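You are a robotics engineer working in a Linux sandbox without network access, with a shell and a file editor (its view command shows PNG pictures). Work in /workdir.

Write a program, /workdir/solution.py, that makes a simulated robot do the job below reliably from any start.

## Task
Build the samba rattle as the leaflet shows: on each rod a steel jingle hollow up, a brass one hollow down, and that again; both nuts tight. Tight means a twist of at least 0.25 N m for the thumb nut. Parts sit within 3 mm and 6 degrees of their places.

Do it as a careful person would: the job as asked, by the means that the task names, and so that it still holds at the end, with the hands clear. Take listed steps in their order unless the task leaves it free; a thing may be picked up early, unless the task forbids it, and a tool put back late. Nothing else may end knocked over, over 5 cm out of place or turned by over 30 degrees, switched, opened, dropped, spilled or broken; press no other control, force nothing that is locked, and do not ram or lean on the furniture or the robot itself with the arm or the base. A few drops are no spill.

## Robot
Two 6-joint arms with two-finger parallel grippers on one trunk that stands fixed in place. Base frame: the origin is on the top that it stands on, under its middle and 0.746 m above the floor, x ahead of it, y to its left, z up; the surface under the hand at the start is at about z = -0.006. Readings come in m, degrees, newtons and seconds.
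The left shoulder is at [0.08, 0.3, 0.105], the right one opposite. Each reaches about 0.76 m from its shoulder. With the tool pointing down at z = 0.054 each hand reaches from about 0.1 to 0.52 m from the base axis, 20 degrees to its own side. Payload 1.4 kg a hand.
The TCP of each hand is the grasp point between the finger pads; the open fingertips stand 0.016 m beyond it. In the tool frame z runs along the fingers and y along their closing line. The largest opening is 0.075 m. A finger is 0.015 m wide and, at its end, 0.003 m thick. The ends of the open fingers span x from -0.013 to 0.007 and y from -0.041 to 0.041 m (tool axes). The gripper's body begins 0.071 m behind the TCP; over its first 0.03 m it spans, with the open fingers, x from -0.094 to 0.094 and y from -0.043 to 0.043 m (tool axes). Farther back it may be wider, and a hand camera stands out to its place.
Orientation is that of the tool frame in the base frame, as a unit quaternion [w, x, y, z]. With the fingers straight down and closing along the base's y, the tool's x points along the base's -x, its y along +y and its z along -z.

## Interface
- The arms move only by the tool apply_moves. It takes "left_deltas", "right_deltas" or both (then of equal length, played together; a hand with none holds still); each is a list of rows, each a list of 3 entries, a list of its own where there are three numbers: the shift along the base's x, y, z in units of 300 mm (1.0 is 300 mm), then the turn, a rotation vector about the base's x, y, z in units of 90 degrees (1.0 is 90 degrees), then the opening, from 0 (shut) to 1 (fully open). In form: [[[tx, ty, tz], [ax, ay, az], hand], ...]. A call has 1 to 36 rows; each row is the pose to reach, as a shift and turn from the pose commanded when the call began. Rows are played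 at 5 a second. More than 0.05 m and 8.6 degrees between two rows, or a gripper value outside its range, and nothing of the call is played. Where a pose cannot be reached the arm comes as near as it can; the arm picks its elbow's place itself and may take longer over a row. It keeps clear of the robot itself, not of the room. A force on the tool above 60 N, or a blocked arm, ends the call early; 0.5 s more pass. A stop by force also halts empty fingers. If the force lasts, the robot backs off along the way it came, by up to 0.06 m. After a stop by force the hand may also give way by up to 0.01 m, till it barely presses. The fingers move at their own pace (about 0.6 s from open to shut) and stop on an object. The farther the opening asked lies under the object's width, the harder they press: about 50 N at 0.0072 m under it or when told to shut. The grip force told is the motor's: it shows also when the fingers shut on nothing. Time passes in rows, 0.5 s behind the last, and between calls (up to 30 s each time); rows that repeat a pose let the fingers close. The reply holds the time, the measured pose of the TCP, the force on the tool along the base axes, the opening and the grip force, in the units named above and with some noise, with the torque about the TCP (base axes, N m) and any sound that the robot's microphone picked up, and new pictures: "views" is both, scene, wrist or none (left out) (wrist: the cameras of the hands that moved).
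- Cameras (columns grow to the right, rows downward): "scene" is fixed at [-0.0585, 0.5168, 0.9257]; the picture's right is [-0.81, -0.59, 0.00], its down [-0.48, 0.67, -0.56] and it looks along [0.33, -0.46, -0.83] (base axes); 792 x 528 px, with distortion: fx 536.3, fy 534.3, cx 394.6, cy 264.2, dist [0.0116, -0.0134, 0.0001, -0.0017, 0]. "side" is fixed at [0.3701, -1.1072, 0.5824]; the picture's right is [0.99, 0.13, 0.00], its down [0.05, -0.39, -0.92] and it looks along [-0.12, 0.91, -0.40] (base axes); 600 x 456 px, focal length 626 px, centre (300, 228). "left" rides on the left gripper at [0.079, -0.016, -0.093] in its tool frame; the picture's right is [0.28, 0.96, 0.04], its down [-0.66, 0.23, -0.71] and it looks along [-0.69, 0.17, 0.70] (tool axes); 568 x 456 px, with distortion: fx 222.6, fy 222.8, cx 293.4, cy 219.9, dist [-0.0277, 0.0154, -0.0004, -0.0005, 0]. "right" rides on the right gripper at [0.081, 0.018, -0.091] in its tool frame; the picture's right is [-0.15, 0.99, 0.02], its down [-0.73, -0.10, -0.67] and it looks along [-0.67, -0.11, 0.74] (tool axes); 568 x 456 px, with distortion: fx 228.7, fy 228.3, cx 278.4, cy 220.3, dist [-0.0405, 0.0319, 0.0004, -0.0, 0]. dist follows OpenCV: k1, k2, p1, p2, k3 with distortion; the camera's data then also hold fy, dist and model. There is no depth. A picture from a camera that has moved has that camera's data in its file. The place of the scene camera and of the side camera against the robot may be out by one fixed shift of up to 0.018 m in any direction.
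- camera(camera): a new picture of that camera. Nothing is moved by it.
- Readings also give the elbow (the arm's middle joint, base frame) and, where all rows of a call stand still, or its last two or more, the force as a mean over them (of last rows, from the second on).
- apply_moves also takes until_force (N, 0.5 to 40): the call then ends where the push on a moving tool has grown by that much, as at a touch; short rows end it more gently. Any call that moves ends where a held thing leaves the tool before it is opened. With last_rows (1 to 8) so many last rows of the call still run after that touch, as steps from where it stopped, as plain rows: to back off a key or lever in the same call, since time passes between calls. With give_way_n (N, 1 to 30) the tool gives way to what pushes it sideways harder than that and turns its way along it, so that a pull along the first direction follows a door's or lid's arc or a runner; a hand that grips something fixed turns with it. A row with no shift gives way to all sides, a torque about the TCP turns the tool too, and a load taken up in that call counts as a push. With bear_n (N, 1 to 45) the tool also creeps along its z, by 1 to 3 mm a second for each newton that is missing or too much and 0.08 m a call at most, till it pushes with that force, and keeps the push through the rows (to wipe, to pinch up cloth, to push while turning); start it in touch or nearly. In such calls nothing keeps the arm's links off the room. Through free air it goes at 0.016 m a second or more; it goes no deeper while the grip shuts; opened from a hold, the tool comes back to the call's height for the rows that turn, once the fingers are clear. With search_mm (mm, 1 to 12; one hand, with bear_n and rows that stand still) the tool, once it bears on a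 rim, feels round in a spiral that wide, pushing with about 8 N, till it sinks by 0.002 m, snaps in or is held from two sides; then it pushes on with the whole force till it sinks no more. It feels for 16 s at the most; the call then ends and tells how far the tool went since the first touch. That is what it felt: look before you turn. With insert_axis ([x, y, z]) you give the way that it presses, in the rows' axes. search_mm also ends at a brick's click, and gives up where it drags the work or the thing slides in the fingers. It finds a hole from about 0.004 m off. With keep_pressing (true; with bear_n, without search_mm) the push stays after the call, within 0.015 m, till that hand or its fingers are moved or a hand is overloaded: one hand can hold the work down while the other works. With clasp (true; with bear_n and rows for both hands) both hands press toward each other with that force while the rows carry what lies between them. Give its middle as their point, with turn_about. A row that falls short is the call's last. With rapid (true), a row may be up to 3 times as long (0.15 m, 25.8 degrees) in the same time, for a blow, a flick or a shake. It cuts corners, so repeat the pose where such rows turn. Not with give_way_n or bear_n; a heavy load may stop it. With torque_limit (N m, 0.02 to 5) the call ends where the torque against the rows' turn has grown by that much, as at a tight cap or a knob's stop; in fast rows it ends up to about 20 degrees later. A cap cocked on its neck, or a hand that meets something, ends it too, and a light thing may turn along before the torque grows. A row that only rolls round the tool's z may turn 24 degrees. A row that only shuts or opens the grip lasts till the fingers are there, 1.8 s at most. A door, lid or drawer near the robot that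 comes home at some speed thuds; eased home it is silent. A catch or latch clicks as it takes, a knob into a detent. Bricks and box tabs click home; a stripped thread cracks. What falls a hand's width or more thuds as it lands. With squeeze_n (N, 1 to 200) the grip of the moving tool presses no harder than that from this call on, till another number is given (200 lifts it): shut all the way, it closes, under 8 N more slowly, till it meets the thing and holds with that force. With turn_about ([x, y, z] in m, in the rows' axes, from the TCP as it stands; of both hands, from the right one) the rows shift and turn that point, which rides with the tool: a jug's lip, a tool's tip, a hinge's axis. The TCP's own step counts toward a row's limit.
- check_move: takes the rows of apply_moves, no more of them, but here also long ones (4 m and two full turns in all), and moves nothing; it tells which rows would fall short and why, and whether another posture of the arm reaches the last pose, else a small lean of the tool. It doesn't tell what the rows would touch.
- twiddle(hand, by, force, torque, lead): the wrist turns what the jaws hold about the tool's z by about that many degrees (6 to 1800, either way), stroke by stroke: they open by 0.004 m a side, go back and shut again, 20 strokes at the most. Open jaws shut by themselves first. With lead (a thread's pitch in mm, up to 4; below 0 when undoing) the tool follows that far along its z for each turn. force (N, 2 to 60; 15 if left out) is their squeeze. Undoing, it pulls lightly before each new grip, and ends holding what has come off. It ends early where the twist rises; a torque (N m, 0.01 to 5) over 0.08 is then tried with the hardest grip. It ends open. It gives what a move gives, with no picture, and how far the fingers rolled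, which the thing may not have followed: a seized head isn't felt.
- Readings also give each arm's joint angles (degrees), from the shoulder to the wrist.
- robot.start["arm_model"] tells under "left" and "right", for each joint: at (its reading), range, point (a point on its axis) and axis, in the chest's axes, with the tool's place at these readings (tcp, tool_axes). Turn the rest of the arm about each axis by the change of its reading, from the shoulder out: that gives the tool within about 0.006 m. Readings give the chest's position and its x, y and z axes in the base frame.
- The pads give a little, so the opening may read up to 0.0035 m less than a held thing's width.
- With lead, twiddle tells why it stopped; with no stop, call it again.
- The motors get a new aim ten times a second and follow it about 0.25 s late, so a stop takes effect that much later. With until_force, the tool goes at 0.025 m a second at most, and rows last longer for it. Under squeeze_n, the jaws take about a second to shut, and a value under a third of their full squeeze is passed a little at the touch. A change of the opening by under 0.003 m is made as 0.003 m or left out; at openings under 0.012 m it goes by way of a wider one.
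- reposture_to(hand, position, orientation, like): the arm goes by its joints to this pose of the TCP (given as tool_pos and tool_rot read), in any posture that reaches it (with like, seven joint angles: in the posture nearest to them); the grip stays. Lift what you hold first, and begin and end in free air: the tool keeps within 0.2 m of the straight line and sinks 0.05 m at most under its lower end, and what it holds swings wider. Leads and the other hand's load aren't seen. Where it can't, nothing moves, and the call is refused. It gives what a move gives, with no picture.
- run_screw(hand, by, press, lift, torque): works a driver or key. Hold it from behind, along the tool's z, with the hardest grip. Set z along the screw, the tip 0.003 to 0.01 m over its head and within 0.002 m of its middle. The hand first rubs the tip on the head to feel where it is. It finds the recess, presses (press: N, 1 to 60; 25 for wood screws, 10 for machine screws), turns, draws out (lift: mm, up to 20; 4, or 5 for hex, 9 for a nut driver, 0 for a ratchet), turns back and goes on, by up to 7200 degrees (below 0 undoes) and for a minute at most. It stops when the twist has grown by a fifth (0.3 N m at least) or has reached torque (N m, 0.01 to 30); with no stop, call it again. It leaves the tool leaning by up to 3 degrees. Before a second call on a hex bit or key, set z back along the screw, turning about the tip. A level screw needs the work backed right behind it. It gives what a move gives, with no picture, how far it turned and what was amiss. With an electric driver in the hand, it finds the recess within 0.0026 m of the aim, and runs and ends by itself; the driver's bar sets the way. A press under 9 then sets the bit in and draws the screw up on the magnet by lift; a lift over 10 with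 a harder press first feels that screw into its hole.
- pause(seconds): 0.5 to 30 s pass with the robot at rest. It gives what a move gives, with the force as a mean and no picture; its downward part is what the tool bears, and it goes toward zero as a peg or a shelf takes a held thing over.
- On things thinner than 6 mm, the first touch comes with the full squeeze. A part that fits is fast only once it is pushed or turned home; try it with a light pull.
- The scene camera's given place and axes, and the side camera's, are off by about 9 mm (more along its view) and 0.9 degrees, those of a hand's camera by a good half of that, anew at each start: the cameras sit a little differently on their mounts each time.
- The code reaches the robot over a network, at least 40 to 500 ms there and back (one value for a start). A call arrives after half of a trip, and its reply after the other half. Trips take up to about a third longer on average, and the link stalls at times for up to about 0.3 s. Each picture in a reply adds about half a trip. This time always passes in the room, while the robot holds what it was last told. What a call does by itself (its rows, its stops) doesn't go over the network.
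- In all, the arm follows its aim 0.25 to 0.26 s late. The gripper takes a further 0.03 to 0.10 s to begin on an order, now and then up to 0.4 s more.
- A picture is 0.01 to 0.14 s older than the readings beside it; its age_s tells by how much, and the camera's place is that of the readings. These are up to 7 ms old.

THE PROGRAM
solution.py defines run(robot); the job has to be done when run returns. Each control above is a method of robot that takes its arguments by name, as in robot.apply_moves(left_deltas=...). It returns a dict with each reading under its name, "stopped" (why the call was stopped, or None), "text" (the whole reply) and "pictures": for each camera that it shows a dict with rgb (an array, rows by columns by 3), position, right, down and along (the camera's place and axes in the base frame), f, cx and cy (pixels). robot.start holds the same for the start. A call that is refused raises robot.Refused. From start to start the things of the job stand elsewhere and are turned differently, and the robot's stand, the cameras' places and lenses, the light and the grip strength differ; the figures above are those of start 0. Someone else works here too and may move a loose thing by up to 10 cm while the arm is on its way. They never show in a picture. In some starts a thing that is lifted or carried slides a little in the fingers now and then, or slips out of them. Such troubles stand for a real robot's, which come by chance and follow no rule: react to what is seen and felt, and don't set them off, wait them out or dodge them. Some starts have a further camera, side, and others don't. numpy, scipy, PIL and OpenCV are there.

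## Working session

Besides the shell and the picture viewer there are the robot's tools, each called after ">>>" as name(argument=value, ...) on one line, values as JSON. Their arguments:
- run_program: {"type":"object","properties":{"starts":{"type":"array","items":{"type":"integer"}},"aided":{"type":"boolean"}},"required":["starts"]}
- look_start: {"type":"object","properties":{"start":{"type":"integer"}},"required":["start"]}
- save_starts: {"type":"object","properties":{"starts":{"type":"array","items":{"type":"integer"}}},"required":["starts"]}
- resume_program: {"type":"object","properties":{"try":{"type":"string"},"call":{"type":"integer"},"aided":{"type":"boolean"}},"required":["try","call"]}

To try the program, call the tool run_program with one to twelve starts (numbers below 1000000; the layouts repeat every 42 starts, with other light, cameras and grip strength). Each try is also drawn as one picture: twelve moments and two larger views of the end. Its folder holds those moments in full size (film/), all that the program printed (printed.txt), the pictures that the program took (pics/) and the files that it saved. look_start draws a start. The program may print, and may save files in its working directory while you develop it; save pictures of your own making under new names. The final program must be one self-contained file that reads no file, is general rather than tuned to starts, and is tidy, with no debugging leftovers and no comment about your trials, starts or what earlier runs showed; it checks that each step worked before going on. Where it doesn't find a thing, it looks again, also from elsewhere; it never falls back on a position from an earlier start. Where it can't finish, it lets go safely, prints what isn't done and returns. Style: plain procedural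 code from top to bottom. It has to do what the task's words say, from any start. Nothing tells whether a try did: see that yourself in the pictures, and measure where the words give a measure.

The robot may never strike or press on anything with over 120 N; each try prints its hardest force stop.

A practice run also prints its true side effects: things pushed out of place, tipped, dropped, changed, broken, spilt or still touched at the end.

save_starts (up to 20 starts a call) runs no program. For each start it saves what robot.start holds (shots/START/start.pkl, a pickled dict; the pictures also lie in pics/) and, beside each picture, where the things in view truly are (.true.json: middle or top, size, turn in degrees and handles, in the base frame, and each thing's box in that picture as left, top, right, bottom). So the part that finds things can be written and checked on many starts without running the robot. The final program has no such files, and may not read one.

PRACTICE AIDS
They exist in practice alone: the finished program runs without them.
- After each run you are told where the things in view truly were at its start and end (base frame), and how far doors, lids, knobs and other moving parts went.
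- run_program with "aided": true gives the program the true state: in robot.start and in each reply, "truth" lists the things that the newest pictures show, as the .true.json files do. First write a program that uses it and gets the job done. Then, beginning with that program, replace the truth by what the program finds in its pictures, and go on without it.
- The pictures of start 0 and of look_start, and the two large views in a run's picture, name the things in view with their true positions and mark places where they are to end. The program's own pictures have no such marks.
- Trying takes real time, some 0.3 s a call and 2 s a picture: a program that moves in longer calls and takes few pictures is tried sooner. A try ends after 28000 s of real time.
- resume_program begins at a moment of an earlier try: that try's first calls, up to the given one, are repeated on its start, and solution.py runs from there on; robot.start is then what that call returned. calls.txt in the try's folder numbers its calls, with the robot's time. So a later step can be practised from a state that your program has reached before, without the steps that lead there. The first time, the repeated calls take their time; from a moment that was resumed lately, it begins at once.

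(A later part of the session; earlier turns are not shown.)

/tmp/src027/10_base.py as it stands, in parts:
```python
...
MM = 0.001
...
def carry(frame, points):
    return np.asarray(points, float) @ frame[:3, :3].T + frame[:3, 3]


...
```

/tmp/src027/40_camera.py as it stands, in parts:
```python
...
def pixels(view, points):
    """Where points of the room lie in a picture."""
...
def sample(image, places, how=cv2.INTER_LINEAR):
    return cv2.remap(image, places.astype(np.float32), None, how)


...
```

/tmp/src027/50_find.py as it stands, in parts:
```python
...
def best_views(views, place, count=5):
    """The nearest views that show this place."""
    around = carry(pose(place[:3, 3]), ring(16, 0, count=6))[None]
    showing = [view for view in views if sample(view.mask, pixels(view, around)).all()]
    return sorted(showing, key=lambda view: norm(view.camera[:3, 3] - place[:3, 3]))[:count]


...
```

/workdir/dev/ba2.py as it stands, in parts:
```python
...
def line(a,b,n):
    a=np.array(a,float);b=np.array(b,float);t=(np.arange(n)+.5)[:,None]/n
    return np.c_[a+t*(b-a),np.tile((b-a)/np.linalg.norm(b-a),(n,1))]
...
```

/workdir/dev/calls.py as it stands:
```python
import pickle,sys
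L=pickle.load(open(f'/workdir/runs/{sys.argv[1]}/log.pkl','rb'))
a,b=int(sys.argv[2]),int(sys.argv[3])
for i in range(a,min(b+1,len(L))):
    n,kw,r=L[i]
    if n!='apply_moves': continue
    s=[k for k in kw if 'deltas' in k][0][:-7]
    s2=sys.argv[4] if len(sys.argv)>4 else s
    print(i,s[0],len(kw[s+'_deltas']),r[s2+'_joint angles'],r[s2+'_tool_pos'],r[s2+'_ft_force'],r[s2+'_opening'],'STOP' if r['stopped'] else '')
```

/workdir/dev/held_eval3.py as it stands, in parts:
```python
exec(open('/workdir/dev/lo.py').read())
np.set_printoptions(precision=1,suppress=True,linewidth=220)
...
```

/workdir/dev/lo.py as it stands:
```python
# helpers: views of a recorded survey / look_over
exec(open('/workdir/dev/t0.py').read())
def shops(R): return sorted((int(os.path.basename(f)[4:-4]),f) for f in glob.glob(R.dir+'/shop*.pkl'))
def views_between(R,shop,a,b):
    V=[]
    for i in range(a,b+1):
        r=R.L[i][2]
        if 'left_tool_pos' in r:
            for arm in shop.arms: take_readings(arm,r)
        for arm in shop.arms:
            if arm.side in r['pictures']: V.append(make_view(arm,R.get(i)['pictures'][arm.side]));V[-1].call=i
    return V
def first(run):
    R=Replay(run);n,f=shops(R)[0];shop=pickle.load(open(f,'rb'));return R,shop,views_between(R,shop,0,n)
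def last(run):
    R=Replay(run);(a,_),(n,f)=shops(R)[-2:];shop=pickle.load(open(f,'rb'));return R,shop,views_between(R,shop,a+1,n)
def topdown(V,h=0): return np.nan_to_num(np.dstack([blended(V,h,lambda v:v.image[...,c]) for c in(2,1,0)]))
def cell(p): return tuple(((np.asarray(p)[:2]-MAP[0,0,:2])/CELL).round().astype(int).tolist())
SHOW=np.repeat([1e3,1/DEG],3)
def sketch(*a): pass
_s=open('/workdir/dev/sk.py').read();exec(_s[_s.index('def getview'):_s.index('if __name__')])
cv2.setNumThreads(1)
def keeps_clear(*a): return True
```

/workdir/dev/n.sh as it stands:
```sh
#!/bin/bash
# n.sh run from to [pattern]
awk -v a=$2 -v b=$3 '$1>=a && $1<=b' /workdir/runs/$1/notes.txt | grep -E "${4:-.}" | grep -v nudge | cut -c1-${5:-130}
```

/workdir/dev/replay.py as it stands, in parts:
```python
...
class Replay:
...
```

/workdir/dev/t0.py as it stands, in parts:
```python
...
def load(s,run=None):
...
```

View /tmp/a.png

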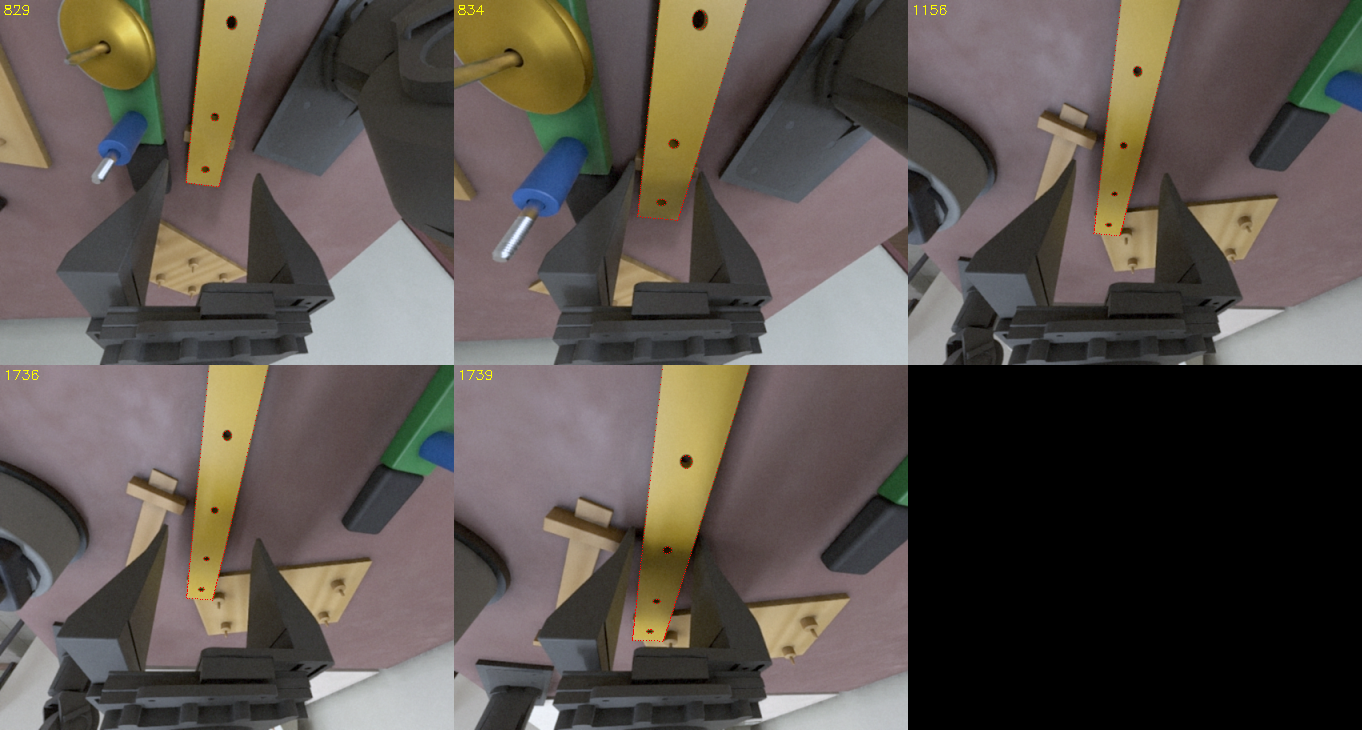

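View /workdir/runs/027_start152/film.png

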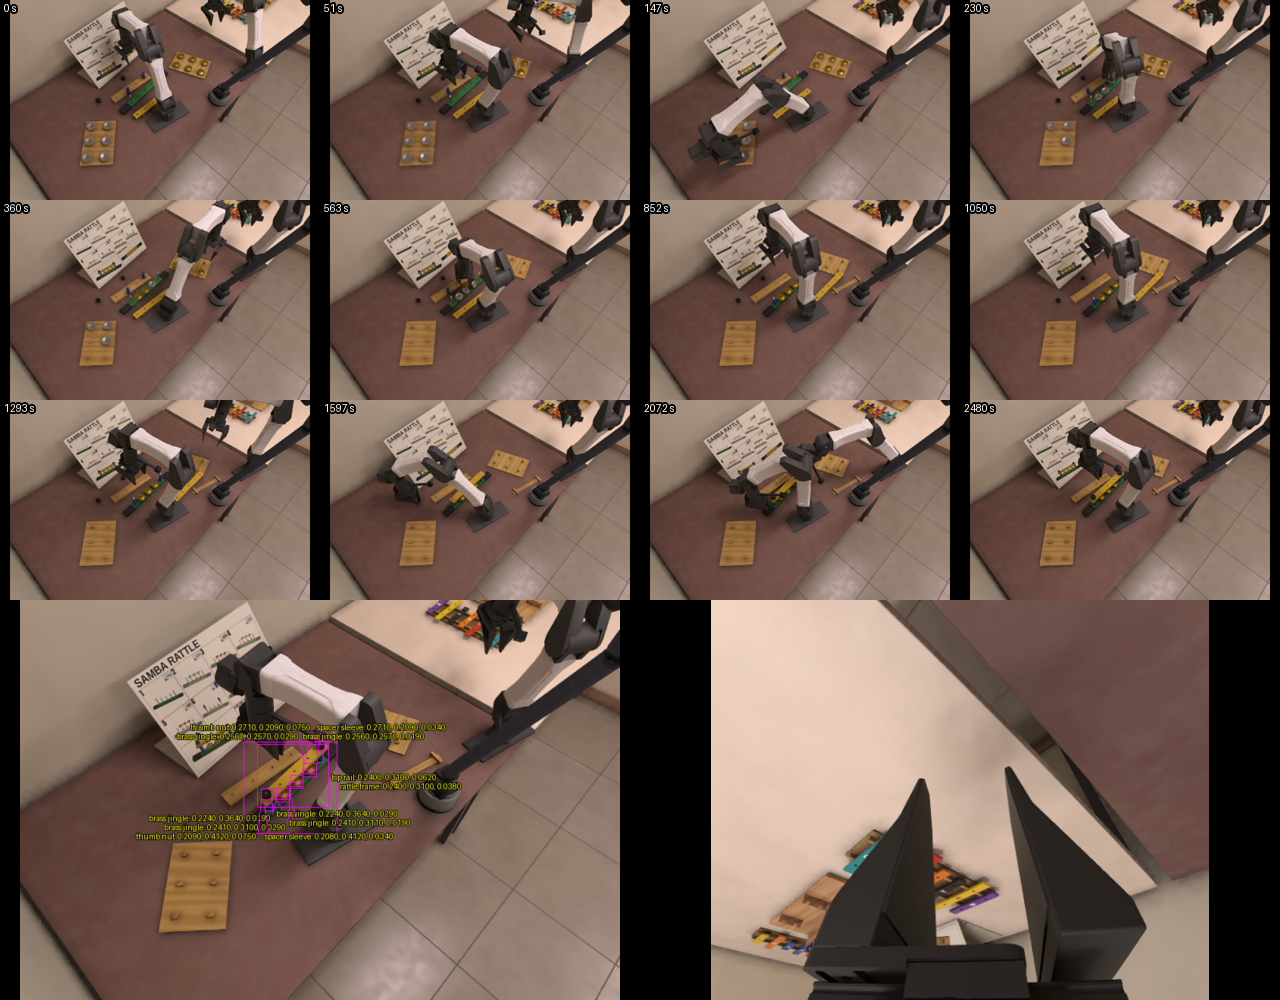

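```bash
cd /workdir && python - <<'EOF'
import pickle
L=pickle.load(open('/workdir/runs/027_start152/log.pkl','rb'))
prev=None
for i in list(range(780,829))+list(range(838,1058)):
    if L[i][0]=='check_move':
        t=L[i][2]['text']
        if prev is None or t[:60]!=prev[:60]: print(i,t[:420].replace('\n',' '))
        prev=t
EOF
cat > /tmp/t1.py <<'EOF'
exec(open('/workdir/dev/lo.py').read())
ims=[]
for run in ('027_start150','027_start144'):
  R=Replay(run);S=shops(R)
  s0=pickle.load(open(S[0][1],'rb'));rail=[p.place for p in s0.loose if p.kind=='rail'][0]
  n=len(R.L)-1
  a,b=(1816,1900) if '150' in run else (816,880)
  V=views_between(R,s0,a,b)
  g=np.array([[carry(rail,[x*MM,y*MM,-5*MM]) for x in np.arange(-140,140,0.25)] for y in np.arange(-40,40,0.25)])
  for v in best_views(V,rail,2):
    im=sample(v.image,pixels(v,g)).clip(0,255).astype(np.uint8)[...,::-1].copy()
    for x in range(-120,121,20): cv2.line(im,(int((x+140)*4),0),(int((x+140)*4),60),(0,255,255),1);cv2.putText(im,str(x),(int((x+140)*4)+2,12),0,0.4,(0,255,255))
    ims.append(im)
cv2.imwrite('/tmp/a.png',cv2.resize(np.vstack(ims),None,fx=0.7,fy=0.7))
EOF
python /tmp/t1.py
```

```text
780 left hand would fall short: row 8 (row 8: the arm would meet the robot's body; short by 0.01 m and 7.0 degrees; no clear posture reaches the last pose from here; it does with the tool turned by [-1.0, 9.0, -12.0] degrees about the base axes)
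781 every row is in reach
816 left hand would fall short: row 8 (row 8: the arm would meet the robot's body; short by 0.003 m and 1.0 degrees; no clear posture reaches the last pose from here; it does with the tool turned by [-15.0, -2.0, 0.0] degrees about the base axes)
817 every row is in reach
820 left hand would fall short: row 8 (row 8: the arm would meet the robot's body; short by 0.005 m and 2.0 degrees; no clear posture reaches the last pose from here; it does with the tool turned by [-15.0, -2.0, 0.0] degrees about the base axes)
821 every row is in reach
843 left hand would fall short: row 8 (row 8: joint 4 at its end (1 is at the shoulder); short by 0.084 m and 227.0 degrees; another posture of the arm reaches the last pose)
844 left hand would fall short: row 8 (row 8: joint 4, 6 at its end (1 is at the shoulder); short by 0.082 m and 222.0 degrees; another posture of the arm reaches the last pose)
849 left hand would fall short: row 8 (row 8: joint 6 at its end (1 is at the shoulder); short by 0.084 m and 224.0 degrees; another posture of the arm reaches the last pose)
853 left hand would fall short: row 8 (row 8: joint 4 at its end (1 is at the shoulder); short by 0.093 m and 242.0 degrees; another posture of the arm reaches the last pose)
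856 left hand would fall short: row 8 (row 8: joint 4, 6 at its end (1 is at the shoulder); short by 0.085 m and 222.0 degrees; another posture of the arm reaches the last pose)
861 left hand would fall short: row 8 (row 8: joint 6 at its end (1 is at the shoulder); short by 0.087 m and 226.0 degrees; another posture of the arm reaches the last pose)
863 left hand would fall short: row 8 (row 8: joint 4 at its end (1 is at the shoulder); short by 0.109 m and 272.0 degrees; another posture of the arm reaches the last pose)
868 left hand would fall short: row 8 (row 8: joint 4, 6 at its end (1 is at the shoulder); short by 0.089 m and 225.0 degrees; another posture of the arm reaches the last pose)
872 left hand would fall short: row 8 (row 8: joint 6 at its end (1 is at the shoulder); short by 0.091 m and 227.0 degrees; another posture of the arm reaches the last pose)
873 left hand would fall short: row 8 (row 8: joint 4 at its end (1 is at the shoulder); short by 0.11 m and 267.0 degrees; another posture of the arm reaches the last pose)
879 left hand would fall short: row 8 (row 8: joint 4, 6 at its end (1 is at the shoulder); short by 0.093 m and 226.0 degrees; another posture of the arm reaches the last pose)
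882 left hand would fall short: row 8 (row 8: joint 4 at its end (1 is at the shoulder); short by 0.113 m and 264.0 degrees; another posture of the arm reaches the last pose)
888 left hand would fall short: row 8 (row 8: joint 4, 6 at its end (1 is at the shoulder); short by 0.097 m and 228.0 degrees; another posture of the arm reaches the last pose)
890 left hand would fall short: row 8 (row 8: joint 4 at its end (1 is at the shoulder); short by 0.127 m and 286.0 degrees; another posture of the arm reaches the last pose)
905 left hand would fall short: row 8 (row 8: joint 6 at its end (1 is at the shoulder); short by 0.082 m and 218.0 degrees; another posture of the arm reaches the last pose)
929 left hand would fall short: row 8 (row 8: joint 4, 6 at its end (1 is at the shoulder); short by 0.089 m and 219.0 degrees; another posture of the arm reaches the last pose)
930 left hand would fall short: row 8 (row 8: joint 6 at its end (1 is at the shoulder); short by 0.09 m and 219.0 degrees; another posture of the arm reaches the last pose)
940 left hand would fall short: row 8 (row 8: joint 4, 6 at its end (1 is at the shoulder); short by 0.093 m and 219.0 degrees; another posture of the arm reaches the last pose)
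942 left hand would fall short: row 8 (row 8: joint 6 at its end (1 is at the shoulder); short by 0.093 m and 221.0 degrees; another posture of the arm reaches the last pose)
950 left hand would fall short: row 8 (row 8: joint 4 at its end (1 is at the shoulder); short by 0.097 m and 226.0 degrees; another posture of the arm reaches the last pose)
951 left hand would fall short: row 8 (row 8: joint 4, 6 at its end (1 is at the shoulder); short by 0.096 m and 220.0 degrees; another posture of the arm reaches the last pose)
954 left hand would fall short: row 8 (row 8: joint 6 at its end (1 is at the shoulder); short by 0.096 m and 223.0 degrees; another posture of the arm reaches the last pose)
960 left hand would fall short: row 8 (row 8: joint 4 at its end (1 is at the shoulder); short by 0.107 m and 241.0 degrees; another posture of the arm reaches the last pose)
962 left hand would fall short: row 8 (row 8: joint 4, 6 at its end (1 is at the shoulder); short by 0.099 m and 222.0 degrees; another posture of the arm reaches the last pose)
966 left hand would fall short: row 8 (row 8: joint 6 at its end (1 is at the shoulder); short by 0.1 m and 225.0 degrees; another posture of the arm reaches the last pose)
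969 left hand would fall short: row 8 (row 8: joint 4 at its end (1 is at the shoulder); short by 0.115 m and 250.0 degrees; another posture of the arm reaches the last pose)
973 left hand would fall short: row 8 (row 8: joint 4, 6 at its end (1 is at the shoulder); short by 0.102 m and 225.0 degrees; another posture of the arm reaches the last pose)
976 left hand would fall short: row 8 (row 8: joint 6 at its end (1 is at the shoulder); short by 0.104 m and 227.0 degrees; another posture of the arm reaches the last pose)
```

View /tmp/a.png

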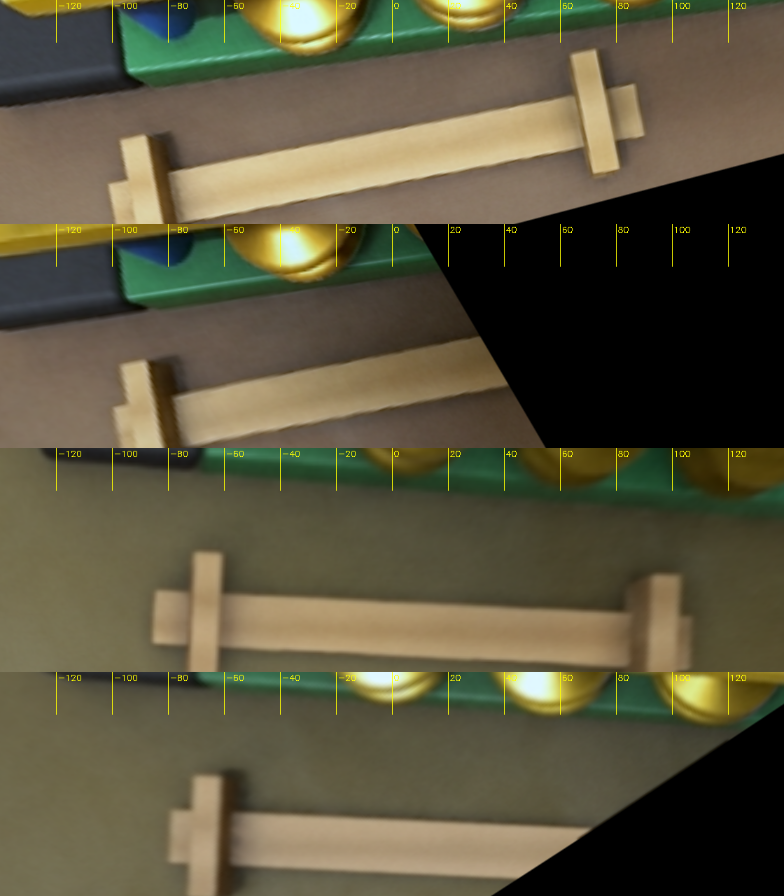

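```bash
cd /workdir && grep -n "PLAN rail" runs/027_start1{44,50}/notes.txt; dev/n.sh 027_start144 640 820 | head -60
```

```text
runs/027_start144/notes.txt:436:767 PLAN rail 0 left (0, 0, 9.67)
runs/027_start150/notes.txt:521:1385 PLAN rail 0 right (12, 12, 0.15)
641 held [-1.25  0.18  1.08 -0.55  0.83  0.09] 0.9 0.79
641 frame [ 0.08  0.34  0.58  0.1  -0.39  0.08] 0.67
641 miss [ 1.43 -0.77 -7.28] -0.0
644 held [-1.22  0.09  0.98 -0.65  1.21  0.11] 1.5 0.76
644 frame [ 0.39 -0.02  0.86  0.13 -0.68  0.06] 0.61
644 miss [ 0.17 -0.17  0.92] -0.0
646 held [-1.22  0.09  0.98 -0.65  1.21  0.11] 4.1 0.7
646 frame [-1.46  1.15 -0.18  0.27 -0.21 -0.89] 0.55
646 sunk [ 0.18 -0.07 10.47] [-1.7, 1.0, -0.9]
647 down [ 0.5  -0.65 21.2 ] [1.0, -0.2, 9.8]
649 down [ 0.78 -0.57 21.58] [1.8, 0.1, 10.0]
651 down [ 0.83 -0.55 21.4 ] [1.5, -0.1, 9.6]
653 down [ 1.31 -0.34 21.62] [0.0, -0.8, 8.3]
655 down [ 1.37 -0.38 21.42] [1.7, -0.3, 9.0]
657 down [ 1.37 -0.33 21.38] [-0.7, 0.8, 6.6]
659 down [ 1.44 -0.65 21.42] [0.8, -0.1, 7.3]
661 down [ 1.43 -0.58 21.26] [2.0, 0.4, 9.2]
663 down [ 1.   -0.74 21.41] [0.2, 1.1, 8.5]
665 down [ 1.82 -0.8  21.3 ] [1.9, -0.7, 8.9]
667 down [ 0.96 -0.28 21.07] [0.1, -0.2, 7.1]
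669 down [ 0.92 -1.08 21.26] [1.2, 0.3, 8.2]
673 frame [-1.88 -0.99 -0.01  0.07 -0.   -0.43] 0.5
673 on pin [ 0.82  0.72  1.09 -0.29  4.42  0.02] 0.69
673 PLAN brass 0 left (12, 12, 0.08)
676 part [-1.27 -0.07  1.87 -0.2  -0.06  0.12] 0.85
680 part [-0.29  0.68 -0.94  0.65  0.53  0.39] 0.77
681 gripped 41.3 38.8 [-0.71  0.    6.47]
685 held [-0.81  0.14  0.75 -0.54  0.64  0.1 ] 0.8 0.79
685 frame [-0.57  1.35 -0.07 -0.01  0.11  0.33] 0.53
687 held [-1.03  0.2   0.96 -0.38  1.12  0.08] 0.9 0.78
687 frame [ 0.56  0.   -0.13  0.12  0.04  0.1 ] 0.49
687 miss [ 0.11 -0.7  -7.95] -0.0
696 held [-1.03  0.2   0.96 -0.38  1.12  0.08] 1.7 0.75
696 frame [ 0.17  0.06 -0.18  0.14  0.03  0.01] 0.49
696 miss [-0.03 -0.45 -0.46] -0.0
698 held [-1.03  0.2   0.96 -0.38  1.12  0.08] 5.1 0.66
698 frame [-1.2   1.24 -0.01  0.11 -0.03 -0.05] 0.46
698 sunk [ 0.23  0.48 11.55] [0.4, 0.1, 0.4]
699 down [ 0.81  0.1  27.47] [0.0, -0.1, 0.1]
703 frame [-1.08 -0.94  0.66  0.22 -0.09 -0.14] 0.46
703 on pin [-0.79 -0.86 -0.6  -1.21  1.1   0.02] 0.62
703 checkpoint
703 PLAN sleeve -106 left (0, 0, 0.0)
706 part [ 0.12  0.9   0.83  0.07 -0.01 -0.06] 0.88
710 part [ 0.08 -0.14 -0.15  0.02 -0.1  -0.12] 0.83
712 gripped 16.6 43.8 [0.97 0.   5.24]
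716 held [ 0.13  0.2   0.37 -0.03  1.32  0.  ] 1.9 0.77
716 frame [-0.26  0.19  0.38 -0.09  0.21 -0.13] 0.46
718 held [ 0.13  0.21  0.37 -0.05  1.28 -0.  ] 1.6 0.77
718 frame [ 0.77 -0.2   0.28 -0.35  0.07 -0.18] 0.46
718 miss [-0.05 -0.41 -4.95] -0.0
721 held [ 0.13  0.21  0.37 -0.05  1.28 -0.  ] 2.6 0.77
721 frame [-0.28  0.06 -0.1  -0.38  0.14 -0.  ] 0.44
721 miss [0.11 0.02 0.25] -0.0
723 held [ 0.13  0.21  0.37 -0.05  1.28 -0.  ] 4.3 0.78
723 frame [ 0.59 -0.54 -0.85 -0.41  0.05  0.15] 0.42
723 sunk [ 0.84  0.01 -0.76] [-1.4, 1.4, 4.7]
725 held [ 0.27  0.19  0.21  0.08  1.19 -0.01] 3.9 0.79
725 frame [-0.27  0.17 -0.31 -0.38  0.1  -0.08] 0.42
725 miss [0.99 0.2  1.54] -0.0
```

```bash
cd /workdir && dev/n.sh 027_start144 767 880 | grep -v -E "held|miss" | head -40;  python dev/calls.py 027_start144 767 790; python dev/sk.py 027_start144 3 0.8 $(dev/n.sh 027_start144 767 817 "part|held" | cut -d' ' -f1 | sed -n '1,4p;$p') 673
```

```text
767 frame [ 3.11  0.38  1.88  0.1  -0.38 -0.48] 0.72
767 on pin [-0.75 -0.21  2.37  0.29  0.32  0.  ] 0.79
767 checkpoint
767 PLAN rail 0 left (0, 0, 9.67)
770 part [-0.36 -0.18  0.5  -0.05 -0.    0.75] 0.87
773 part [ 0.04 -0.45 -0.07 -0.15  0.06 -0.03] 0.8
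774 gripped 31.6 55.5 [-0.54  0.    7.91]
780 frame [ 6.   -0.22  0.76  0.03 -0.05  1.8 ] 0.54
799 sunk [ 0.74  1.32 11.37] [-1.1, 0.1, -0.8]
800 down [ 0.07 -0.53 25.21] [0.2, -0.6, 2.2]
804 frame [-0.8  -0.13  0.5   0.07 -0.1  -0.22] 0.68
804 on pin [ 0.11  0.12  0.5   0.13 -0.85 -0.03] 0.67
804 checkpoint
809 PLAN nut -106 left (0, 0, 0.0)
816 part [ 0.04 -0.02  0.   -0.    0.   -5.16] 0.05
816 TROUBLE it is not where it was
878 frame [-0.74  0.83  0.5   0.03  0.06  0.12] 0.57
878 on pin [ 1.02  0.68 -1.72  1.52  0.33 -3.6 ] 0.04
878 TROUBLE it is not on the frame
878 frame [0.02 0.04 0.48 0.04 0.06 0.  ] 0.63
878 find nut [293.54 362.52  10.13] 0 0.79
878 find nut [ 19.42 450.47   9.3 ] 0 0.23
878 find nut [130.44  51.99   9.93] 0 0.77
878 checkpoint
768 l 19 [38.0, -3.1, 0.0, 103.1, 77.9, 90.1, -60.6] [0.2767, 0.1797, 0.1443] [1.4, -1.4, 0.8] 0.0622 
769 l 8 [38.5, -1.5, 0.0, 118.7, 61.1, 90.0, -60.0] [0.2743, 0.178, 0.0697] [-0.1, 0.1, 0.4] 0.0622 
771 l 6 [38.6, 0.4, 0.0, 122.8, 55.2, 90.0, -60.0] [0.2748, 0.1773, 0.0445] [0.6, 0.4, 1.8] 0.0452 
772 l 8 [38.8, 2.6, 0.0, 126.7, 49.2, 90.1, -59.8] [0.2741, 0.1772, 0.0194] [0.2, 0.2, 1.7] 0.0452 
774 l 4 [38.8, 2.6, 0.0, 126.6, 49.2, 90.1, -59.8] [0.2744, 0.1773, 0.0196] [-0.1, 1.2, 0.0] 0.0316 
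775 l 6 [38.5, 0.4, 0.0, 122.9, 55.1, 90.0, -59.9] [0.2751, 0.1775, 0.0437] [0.7, 0.0, -1.5] 0.0316 
776 l 5 [38.0, -2.7, 0.0, 103.2, 78.0, 90.0, -60.3] [0.2755, 0.18, 0.1423] [1.3, -0.1, -2.4] 0.0314 
777 l 4 [24.3, 2.0, 0.0, 98.6, 77.6, 90.5, -71.8] [0.3283, 0.2264, 0.1424] [-1.9, -0.2, -1.1] 0.0314 
778 l 6 [23.9, 2.2, 0.0, 105.3, 70.9, 90.0, -72.4] [0.3288, 0.2268, 0.112] [-0.9, 0.2, 0.2] 0.0314 
779 l 18 [4.9, 12.7, 0.0, 93.5, 72.6, 90.6, -91.0] [0.3986, 0.3167, 0.1124] [-2.6, 0.2, -2.6] 0.0314 
781 l 17 [23.2, 3.8, 0.0, 103.2, 71.9, 90.2, -71.2] [0.3337, 0.2288, 0.1139] [1.9, 0.0, -0.3] 0.0314 
782 l 3 [23.6, 3.8, 0.0, 104.8, 70.1, 90.4, -70.4] [0.3333, 0.2274, 0.1072] [1.2, -0.4, 0.1] 0.0314 
784 l 2 [23.5, 3.8, 0.0, 104.8, 70.2, 90.4, -71.0] [0.3338, 0.2274, 0.1072] [0.3, 0.9, -1.0] 0.0314 
785 l 4 [23.6, 5.6, 0.0, 104.8, 69.7, 90.8, -70.8] [0.3353, 0.2279, 0.0991] [-1.3, 0.7, -1.7] 0.0314 
786 l 3 [23.7, 5.5, 0.0, 104.8, 70.4, 90.7, -70.7] [0.3324, 0.2281, 0.0993] [-1.4, 1.0, -1.5] 0.0314 
787 l 2 [23.7, 5.5, 0.0, 104.8, 70.0, 90.3, -70.7] [0.3335, 0.2264, 0.0989] [-0.5, 0.4, -0.9] 0.0314 
788 l 2 [23.7, 5.5, 0.0, 104.8, 70.0, 90.8, -70.7] [0.3336, 0.2276, 0.0989] [-1.0, 0.4, -1.2] 0.0314 
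789 l 2 [23.7, 5.5, 0.0, 104.8, 69.8, 90.7, -70.7] [0.3346, 0.227, 0.0992] [-0.8, 0.3, -0.6] 0.0314 
790 l 2 [23.6, 5.5, 0.0, 104.8, 69.9, 90.7, -70.7] [0.3344, 0.2274, 0.0993] [0.3, -0.5, -0.9] 0.0314 
```

View /tmp/a.png

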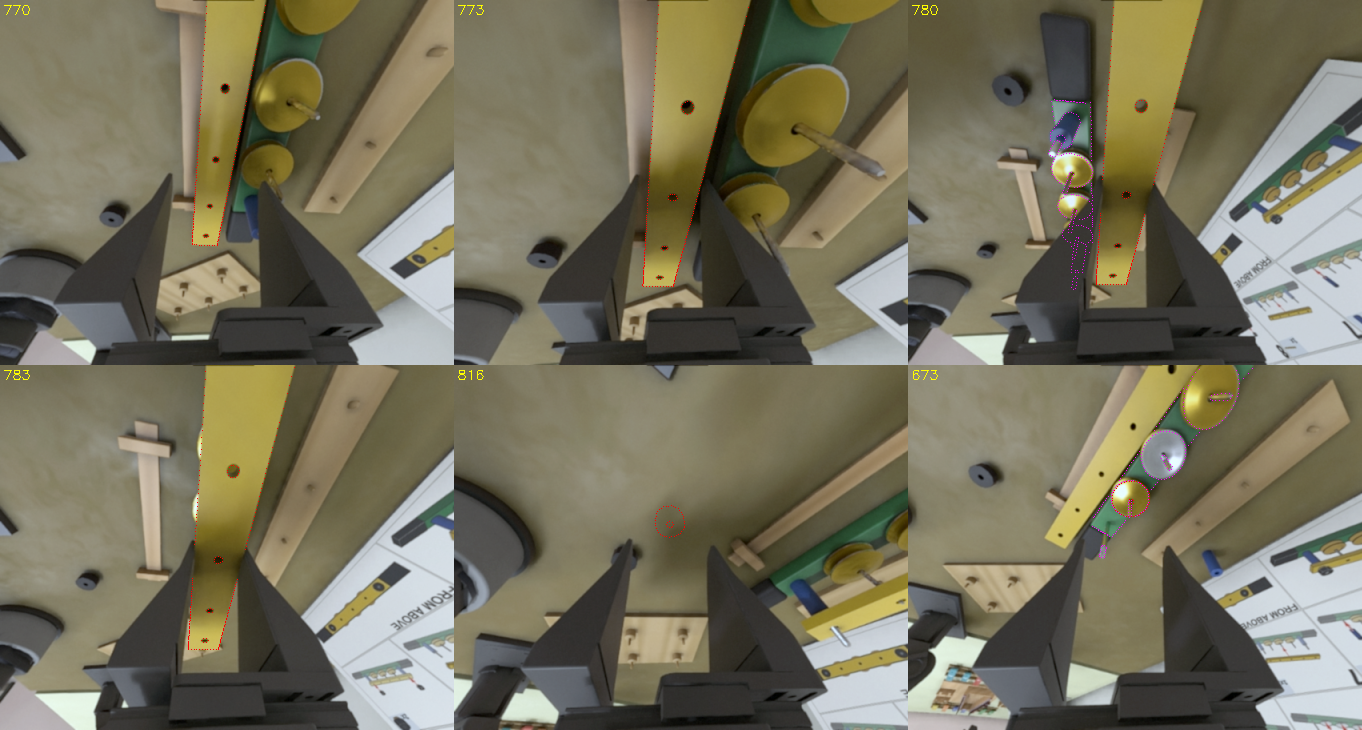

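```bash
cd /workdir && cat src/45_rough.py; sed -n 1,200p src/10_base.py | grep -E "^def|^[A-Z]|\"\"\"" ; cat dev/t0.py
```

```text
# ---------------------------------------------------------------- the table from above

CELL = 2 * MM
MAP = np.stack(np.meshgrid(np.arange(-0.2, 0.9, CELL), np.arange(-0.9, 1.0, CELL), [0.0]), axis=-1)[:, :, 0]
MIDDLE = norm((MAP - [0.3, 0, 0]) / [0.2, 0.45, 1]) < 1    # the cells right ahead of the arms


def from_above(view, height, *images):
    """Images of a view, as they fall on the cells of the map at this height."""
    places = cv2.resize(pixels(view, MAP[2::5, 2::5] + UP * height).astype(np.float32), None, fx=5, fy=5)
    return [sample(image, places) for image in images]


def rough_calibration(arm, views):
    """Find the joints' offsets from marks that show in several pictures."""
    sift = cv2.SIFT_create(contrastThreshold=0.012)
    seen = []
    for view in views:
        grey, mask = from_above(view, 10 * MM, view.image.mean(axis=2).clip(0, 255).astype(np.uint8), view.mask)
        spots = sift.detect(grey, cv2.erode(mask, np.ones((9, 9), np.uint8)))
        spots = {spot.pt: cv2.KeyPoint(*spot.pt, spot.size, 0, 0, spot.octave) for spot in spots if spot.size < 8}
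        spots, looks = sift.compute(grey, list(spots.values()))
        points = np.array([(*spot.pt, 0) for spot in spots]).reshape(-1, 3) * CELL + MAP[0, 0] + UP * 10 * MM
        seen.append((points, looks, unit(carry(inverse(view.camera), points))))
    pairs = []
    for (i, (points, looks, rays)), (j, (others, other_looks, other_rays)) in combinations(enumerate(seen), 2):
        if min(len(points), len(others)) > 2:
            for best, second in cv2.BFMatcher().knnMatch(looks, other_looks, 2):
                a, b = best.queryIdx, best.trainIdx
                if best.distance < min(200, 0.8 * second.distance) and norm(points[a] - others[b]) < 70 * MM:
                    pairs.append((i, j, rays[a], other_rays[b]))
    first, second, first_rays, second_rays = map(np.array, zip(*pairs))

    def misses(change):
        errors = ERROR_MEAN + np.r_[change, np.zeros(12)] * ERROR_SPREAD
        cameras = np.array([true_pose(arm, view.joints, errors) @ arm.mount for view in views])
        a = np.einsum("nij,nj->ni", cameras[first, :3, :3], first_rays)
        b = np.einsum("nij,nj->ni", cameras[second, :3, :3], second_rays)
        base = cameras[second, :3, 3] - cameras[first, :3, 3]
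        across_a, across_b = np.cross(base, a), np.cross(base, b)
        apart = 250 * (across_a * b).sum(axis=1) / (np.hypot(norm(across_a), norm(across_b)) + 1e-9)
        return np.r_[np.sign(apart) * np.sqrt(np.log1p((apart / slack) ** 2)) * 0.5, change]

    change = np.zeros(6)
    for slack in (8, 3, 1):
        change = least_squares(misses, change).x
    arm.errors = ERROR_MEAN + np.r_[change, np.zeros(12)] * ERROR_SPREAD
    start = views[0].joints
    arm.errors[6:9] = chain(arm, start)[0][:3, 3] + UP * 5 * MM - true_pose(arm, start)[:3, 3]
    for view in views:
        place_view(view)
    arm.dbg = len(first), np.percentile(np.abs(misses(change)) * 2, [25, 50, 75])  # dev
"""Build the samba rattle: twelve jingles, two sleeves, the top rail and two thumb nuts.
Lengths are in metres and angles in radians. Poses are 4 x 4 matrices in the base frame,
"""
MM = 0.001
DEG = np.pi / 180
UP = np.array([0.0, 0.0, 1.0])
def norm(vectors):
def unit(vectors):
def rot(vector):
def pose(place=(0, 0, 0), axes=np.eye(3)):
def tilted(place, bearing, angle):
    """The pose at a place whose z axis leans by this angle toward the bearing."""
def inverse(frame):
def carry(frame, points):
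def turn_about(point, vector):
def nudged(frame, step):
    """The pose shifted by step[:3] and turned about its own origin by step[3:]."""
def step_between(first, second):
def alike(first, second, distance, angle):
def raised(frame, height):
def at_height(frame, height):
def apart(first, second):
    """The level distance between two poses."""
def heading(vector):
def wrapped(angle):
def bearing_of(tool):
    """The level direction in which a hand and its camera face."""
def lean(frame):
    """The angle between a pose's z axis and the vertical."""
import sys,time;sys.path.insert(0,'/workdir/dev')
from replay import *
exec(source())
STARTS=(3,12,14,21,22,24,26,29,33,37)
def load(s,run=None):
    R=Replay(run or f'007_start{s}');arms=[make_arm(R,h) for h in('left','right')];V={}
    for a in arms:
        V[a.side]=[make_view(a,R.start['pictures'][a.side])]
        for i in range(1,len(R.L)):
            if 'left_tool_pos' not in R.L[i][2]: continue
            take_readings(a,R.L[i][2])
            if a.side in R.L[i][2]['pictures'] and a.joints[0]>-25*DEG: V[a.side].append(make_view(a,R.get(i)['pictures'][a.side]))
    T={}
    for _,_,r in R.L:
        for t in r.get('truth',[]): T[t['name'],tuple(np.round(t['centre'],2))]=t
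    return R,arms,V,list(T.values())
def bgr(v): return np.clip(v.image[...,::-1],0,255).astype(np.uint8).copy()
def dots(im,uv,col,s=1):
    for u in uv:
        if np.abs(u).max()<3000: cv2.circle(im,(int(round((u[0]+.5)*s-.5)),int(round((u[1]+.5)*s-.5))),0 if s<3 else 1,col,-1)
def loadc(s,name='rough'):
    R,arms,V,T=load(s)
    for a,x in zip(arms,pickle.load(open(f'/workdir/dev/cache/{name}{s}.pkl','rb'))):
        a.errors,a.mount,a.balance=x
        for v in V[a.side]:
            v.image=v.image*a.balance;place_view(v);v.mask=hand_mask(v)
    return R,arms,V,T
NUTS={3:[(99,159),(193,149)],12:[(614-360,313),(657-360,354)],14:[(818-720,301),(920-720,228)],21:[(1172-1080,281),(1319-1080,271)],22:[(1622-1440,191),(1662-1440,189)],
24:[(96,824-560),(137,880-560)],26:[(560-360,949-560),(534-360,1020-560)],29:[(831-720,803-560),(910-720,806-560)],33:[(1272-1080,762-560),(1295-1080,781-560)],37:[(1647-1440,781-560),(1658-1440,826-560)]}
NUTS={s:[np.array([(x/0.8+50)*CELL,(y/0.8+150)*CELL,0])+MAP[0,0] for x,y in v] for s,v in NUTS.items()}
def note(*a): pass
if os.path.exists('/tmp/a.png'): os.remove('/tmp/a.png')
```

```bash
cd /workdir && dev/n.sh 027_start150 1500 2153 | grep -v -E "held|miss|sunk" | awk '{ if ($2=="wind") {w++; if (w%6==1) print} else print}' | cut -c1-110 | grep -E "STROKE|hold|TROUBLE|on pin|frame|PLAN" | awk 'NR>1' | head -150 | awk '{printf "%s | ", $0; if (NR%2==0) printf "\n"}'
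```

```text
1637 frame [-1.83 -2.24  0.8  -0.17  0.68 -0.11] 0.68 | 1639 frame [ 1.96 -0.06  0.89 -0.02  0.34 -0.  ] 0.63 | 
1643 frame [-0.96  0.51  0.82 -0.14  0.44 -0.02] 0.6 | 1649 frame [-0.14  0.18  0.59 -0.04  0.46  0.06] 0.59 | 
1651 frame [-0.25 -1.08  0.66 -0.29  0.67 -0.22] 0.57 | 1656 frame [-0.28  1.14  1.48  0.04  0.39  0.05] 0.66 | 
1656 on pin [-0.67 -0.13 -0.2   1.05 -0.58 -5.9 ] 0.92 | 1656 PLAN nut 106 left (12, 12, 0.1) | 
1670 frame [-0.41 -0.75  1.36 -0.13  0.61  0.04] 0.68 | 1672 frame [ 0.43  0.68  0.47  0.12  0.62 -0.01] 0.66 | 
1676 frame [ 0.03 -0.1   0.68  0.12  0.65  0.01] 0.62 | 1678 frame [-2.46 -2.3   3.2   0.34  1.22  0.86] 0.56 | 
1683 frame [ 0.88 -1.03  0.28  0.11 -0.39 -0.19] 0.69 | 1683 on pin [-0.6   0.15  1.82 -0.01  0.89 -9.98] 0.92 | 
1686 frame [ 1.39  0.04 -0.52  0.27 -0.5   0.12] 0.62 | 1690 hold [-0.29  0.52  0.24 -0.05  0.49  0.01] [1.2, 0.6, 10.1] | 
1690 STROKE -106.0 right 0 180 | 1694 frame [-0.98  0.62 -0.14  0.05 -0.34  0.06] 0.61 | 
1694 on pin [ -0.14   0.53   5.55  -0.29  -0.19 -10.22] 0.92 | 1697 frame [-0.   -0.63  1.01 -0.15 -0.36  0.01] 0.66 | 
1697 on pin [-0.18  0.59  4.97  0.49  0.72 -9.94] 0.92 | 1706 frame [-1.1   0.74  0.67 -0.14 -0.38 -0.49] 0.64 | 
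1706 on pin [-0.25  0.65  4.18  0.77  0.43 -8.97] 0.87 | 1715 frame [-1.01  0.63  1.16 -0.11 -0.33 -0.37] 0.62 | 
1715 on pin [-0.12  0.52  3.63  0.19  0.85 -9.27] 0.87 | 1725 frame [-0.06 -0.16  1.3  -0.23 -0.46 -0.22] 0.63 | 
1725 on pin [-0.17  0.55  3.06  0.62 -0.12 -8.1 ] 0.87 | 1734 frame [ 0.15  0.44  1.09 -0.27 -0.39  0.09] 0.63 | 
1734 on pin [-0.12  0.63  2.41  0.71  0.68 -7.48] 0.85 | 1743 frame [-0.11 -0.01  1.42 -0.28 -0.38  0.02] 0.61 | 
1743 on pin [ 0.06  0.13  2.41 -0.78 -0.25 -5.06] 0.89 | 1751 frame [-0.64  0.25  1.1  -0.16 -0.38 -0.18] 0.62 | 
1751 on pin [-0.23  0.66  1.59  0.77  0.62 -3.69] 0.89 | 1760 frame [-0.35 -0.3   1.17 -0.19 -0.34 -0.08] 0.62 | 
1760 on pin [ 0.    0.54  1.08  1.15  0.13 -3.99] 0.79 | 1768 frame [ 0.69  0.03  1.28 -0.17 -0.66  0.15] 0.57 | 
1768 on pin [ 0.69  0.    1.84 -0.4   0.59 -4.48] 0.85 | 1779 frame [-0.75 -0.32  0.62 -0.05 -0.24  0.09] 0.63 | 
1779 on pin [-0.09  0.51  1.2  -0.71 -0.78 -4.85] 0.81 | 1788 frame [-0.    0.25  0.13 -0.1  -0.24 -0.15] 0.64 | 
1788 on pin [ 0.08  0.07  1.32 -0.96 -0.81 -3.39] 0.85 | 1796 frame [-0.29  0.92  0.03  0.14 -0.33 -0.11] 0.64 | 
1796 on pin [-0.07  0.51  0.64  0.58 -0.16 -2.9 ] 0.74 | 1805 frame [ 0.08 -0.48  0.53  0.11 -0.2  -0.22] 0.65 | 
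1805 on pin [-0.03  0.03  0.62 -0.42  0.74 -1.53] 0.79 | 1816 frame [-9.56 -1.93  0.39 -0.05  0.03  0.1 ] 0.26 | 
1816 on pin [-0.97  1.12 -0.55  0.22  0.89 -6.12] 0.23 | 1816 TROUBLE it is not on its post | 
1878 frame [-1.53  0.56 -0.28  0.16  0.04 -1.48] 0.7 | 1881 frame [ 0.38  0.17 -0.29  0.35 -0.13 -0.11] 0.6 | 
1885 hold [-0.    0.88  0.16  0.14  0.33  0.09] [-1.2, 1.0, 9.2] | 1885 STROKE -106.0 right 0 180 | 
1889 frame [-0.37  0.01  0.33  0.22 -0.1  -0.02] 0.63 | 1889 on pin [-0.    0.05  0.4   1.62  1.39  5.3 ] 0.87 | 
1892 frame [-0.35 -0.44  0.05  0.17 -0.06 -0.04] 0.61 | 1892 on pin [-0.26  0.49 -0.14  1.2   0.54  6.  ] 0.82 | 
1901 frame [-2.53  0.64 -0.38 -0.01 -0.08 -1.13] 0.5 | 1901 on pin [ 0.02  0.01  0.35  1.68  0.52 10.18] 0.79 | 
1910 frame [-0.56  0.1   0.11  0.14  0.1   0.03] 0.7 | 1913 hold [ 1.16 -1.53  0.62 -0.87  0.16 -0.32] [-1.4, 0.2, 8.9] | 
1913 STROKE 106.0 left 0 180 | 1916 frame [ 0.97 -0.08  0.49  0.09  0.07 -0.08] 0.62 | 
1916 on pin [ -0.07  -0.82   7.76  -0.08   1.21 -10.53] 0.75 | 1919 frame [-0.65 -0.27 -0.19  0.07  0.3  -0.03] 0.73 | 
1919 on pin [  0.05  -0.01   7.7   -0.11   0.22 -12.05] 0.93 | 1929 frame [ 1.71 -0.13 -0.2  -0.    0.05 -0.29] 0.73 | 
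1929 on pin [ -0.03   0.03   7.63  -0.21   0.31 -10.66] 0.89 | 1939 frame [-0.77 -0.58 -0.37 -0.04  0.37 -0.15] 0.66 | 
1939 on pin [  0.02   0.05   7.52  -0.68   0.61 -10.31] 0.89 | 1949 frame [ 1.23 -0.13 -0.33 -0.17  0.32 -0.4 ] 0.71 | 
1949 on pin [ 0.03  0.18  7.25 -1.13 -0.03 -8.51] 0.9 | 1958 frame [-0.31  0.21 -0.25 -0.21  0.27  0.15] 0.73 | 
1958 on pin [ 0.14  0.69  6.36  0.22  0.63 -8.3 ] 0.92 | 1967 frame [ 0.04  0.55 -0.37 -0.15  0.16  0.02] 0.72 | 
1967 on pin [ 0.15  0.66  5.56  0.35  0.32 -8.01] 0.92 | 1976 frame [-0.66  0.23 -0.39 -0.06  0.32  0.19] 0.68 | 
1976 on pin [ 0.09  0.12  5.37 -0.24  0.45 -7.1 ] 0.89 | 1984 frame [ 0.25  0.02 -0.74 -0.16  0.18  0.07] 0.66 | 
1984 on pin [ 0.12 -0.01  5.31 -0.32 -0.07 -8.83] 0.89 | 2009 frame [-1.13 -1.08 -0.51 -0.17  0.29 -0.1 ] 0.68 | 
2009 on pin [ 0.11  0.2   5.   -0.06  0.26 -6.96] 0.89 | 2020 frame [ 0.97 -0.32 -0.58 -0.24  0.23 -0.  ] 0.69 | 
2020 on pin [ 0.17  0.78  4.03 -0.34 -0.32 -5.08] 0.93 | 2030 frame [-1.13  0.52 -0.49 -0.19  0.28  0.17] 0.66 | 
2030 on pin [-0.02 -0.45  4.52 -1.45  0.09 -6.29] 0.91 | 2039 frame [-0.35 -1.37 -0.11 -0.24  0.07  0.32] 0.63 | 
2039 on pin [ 0.07 -0.47  5.23 -4.41 -0.77 -8.08] 0.72 | 2047 frame [-1.04 -2.07 -0.12  0.02  0.12  0.04] 0.59 | 
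2047 on pin [ 0.2   1.03  3.95  2.45  0.07 -1.33] 0.67 | 2057 TROUBLE the frame is not where it was | 
2119 frame [ 8.13 -1.53  0.28  0.21 -0.31 -6.2 ] 0.66 | 2122 frame [-0.99 -0.54  0.02  0.02  0.12  0.03] 0.58 | 
2127 hold [ 0.97 -0.49  0.1  -0.17 -0.07 -0.25] [-0.7, 1.3, 8.8] | 2127 STROKE 106.0 left 0 180 | 
2130 frame [-0.03 -0.39 -0.85 -0.04  0.2  -0.52] 0.56 | 2130 on pin [ 0.16 -0.54  4.53  0.27 -0.25  6.76] 0.75 | 
2133 frame [-0.41 -1.57 -0.49  0.06  0.35  0.16] 0.58 | 2133 on pin [ 0.53  1.46  3.34 -1.74  0.7   4.44] 0.85 | 
2147 frame [ 4.53  1.67 -1.43 -0.3  -0.85 -1.27] 0.73 | 2147 on pin [  0.03  -0.04   2.65   1.25  -0.49 -11.58] 0.81 | 
```

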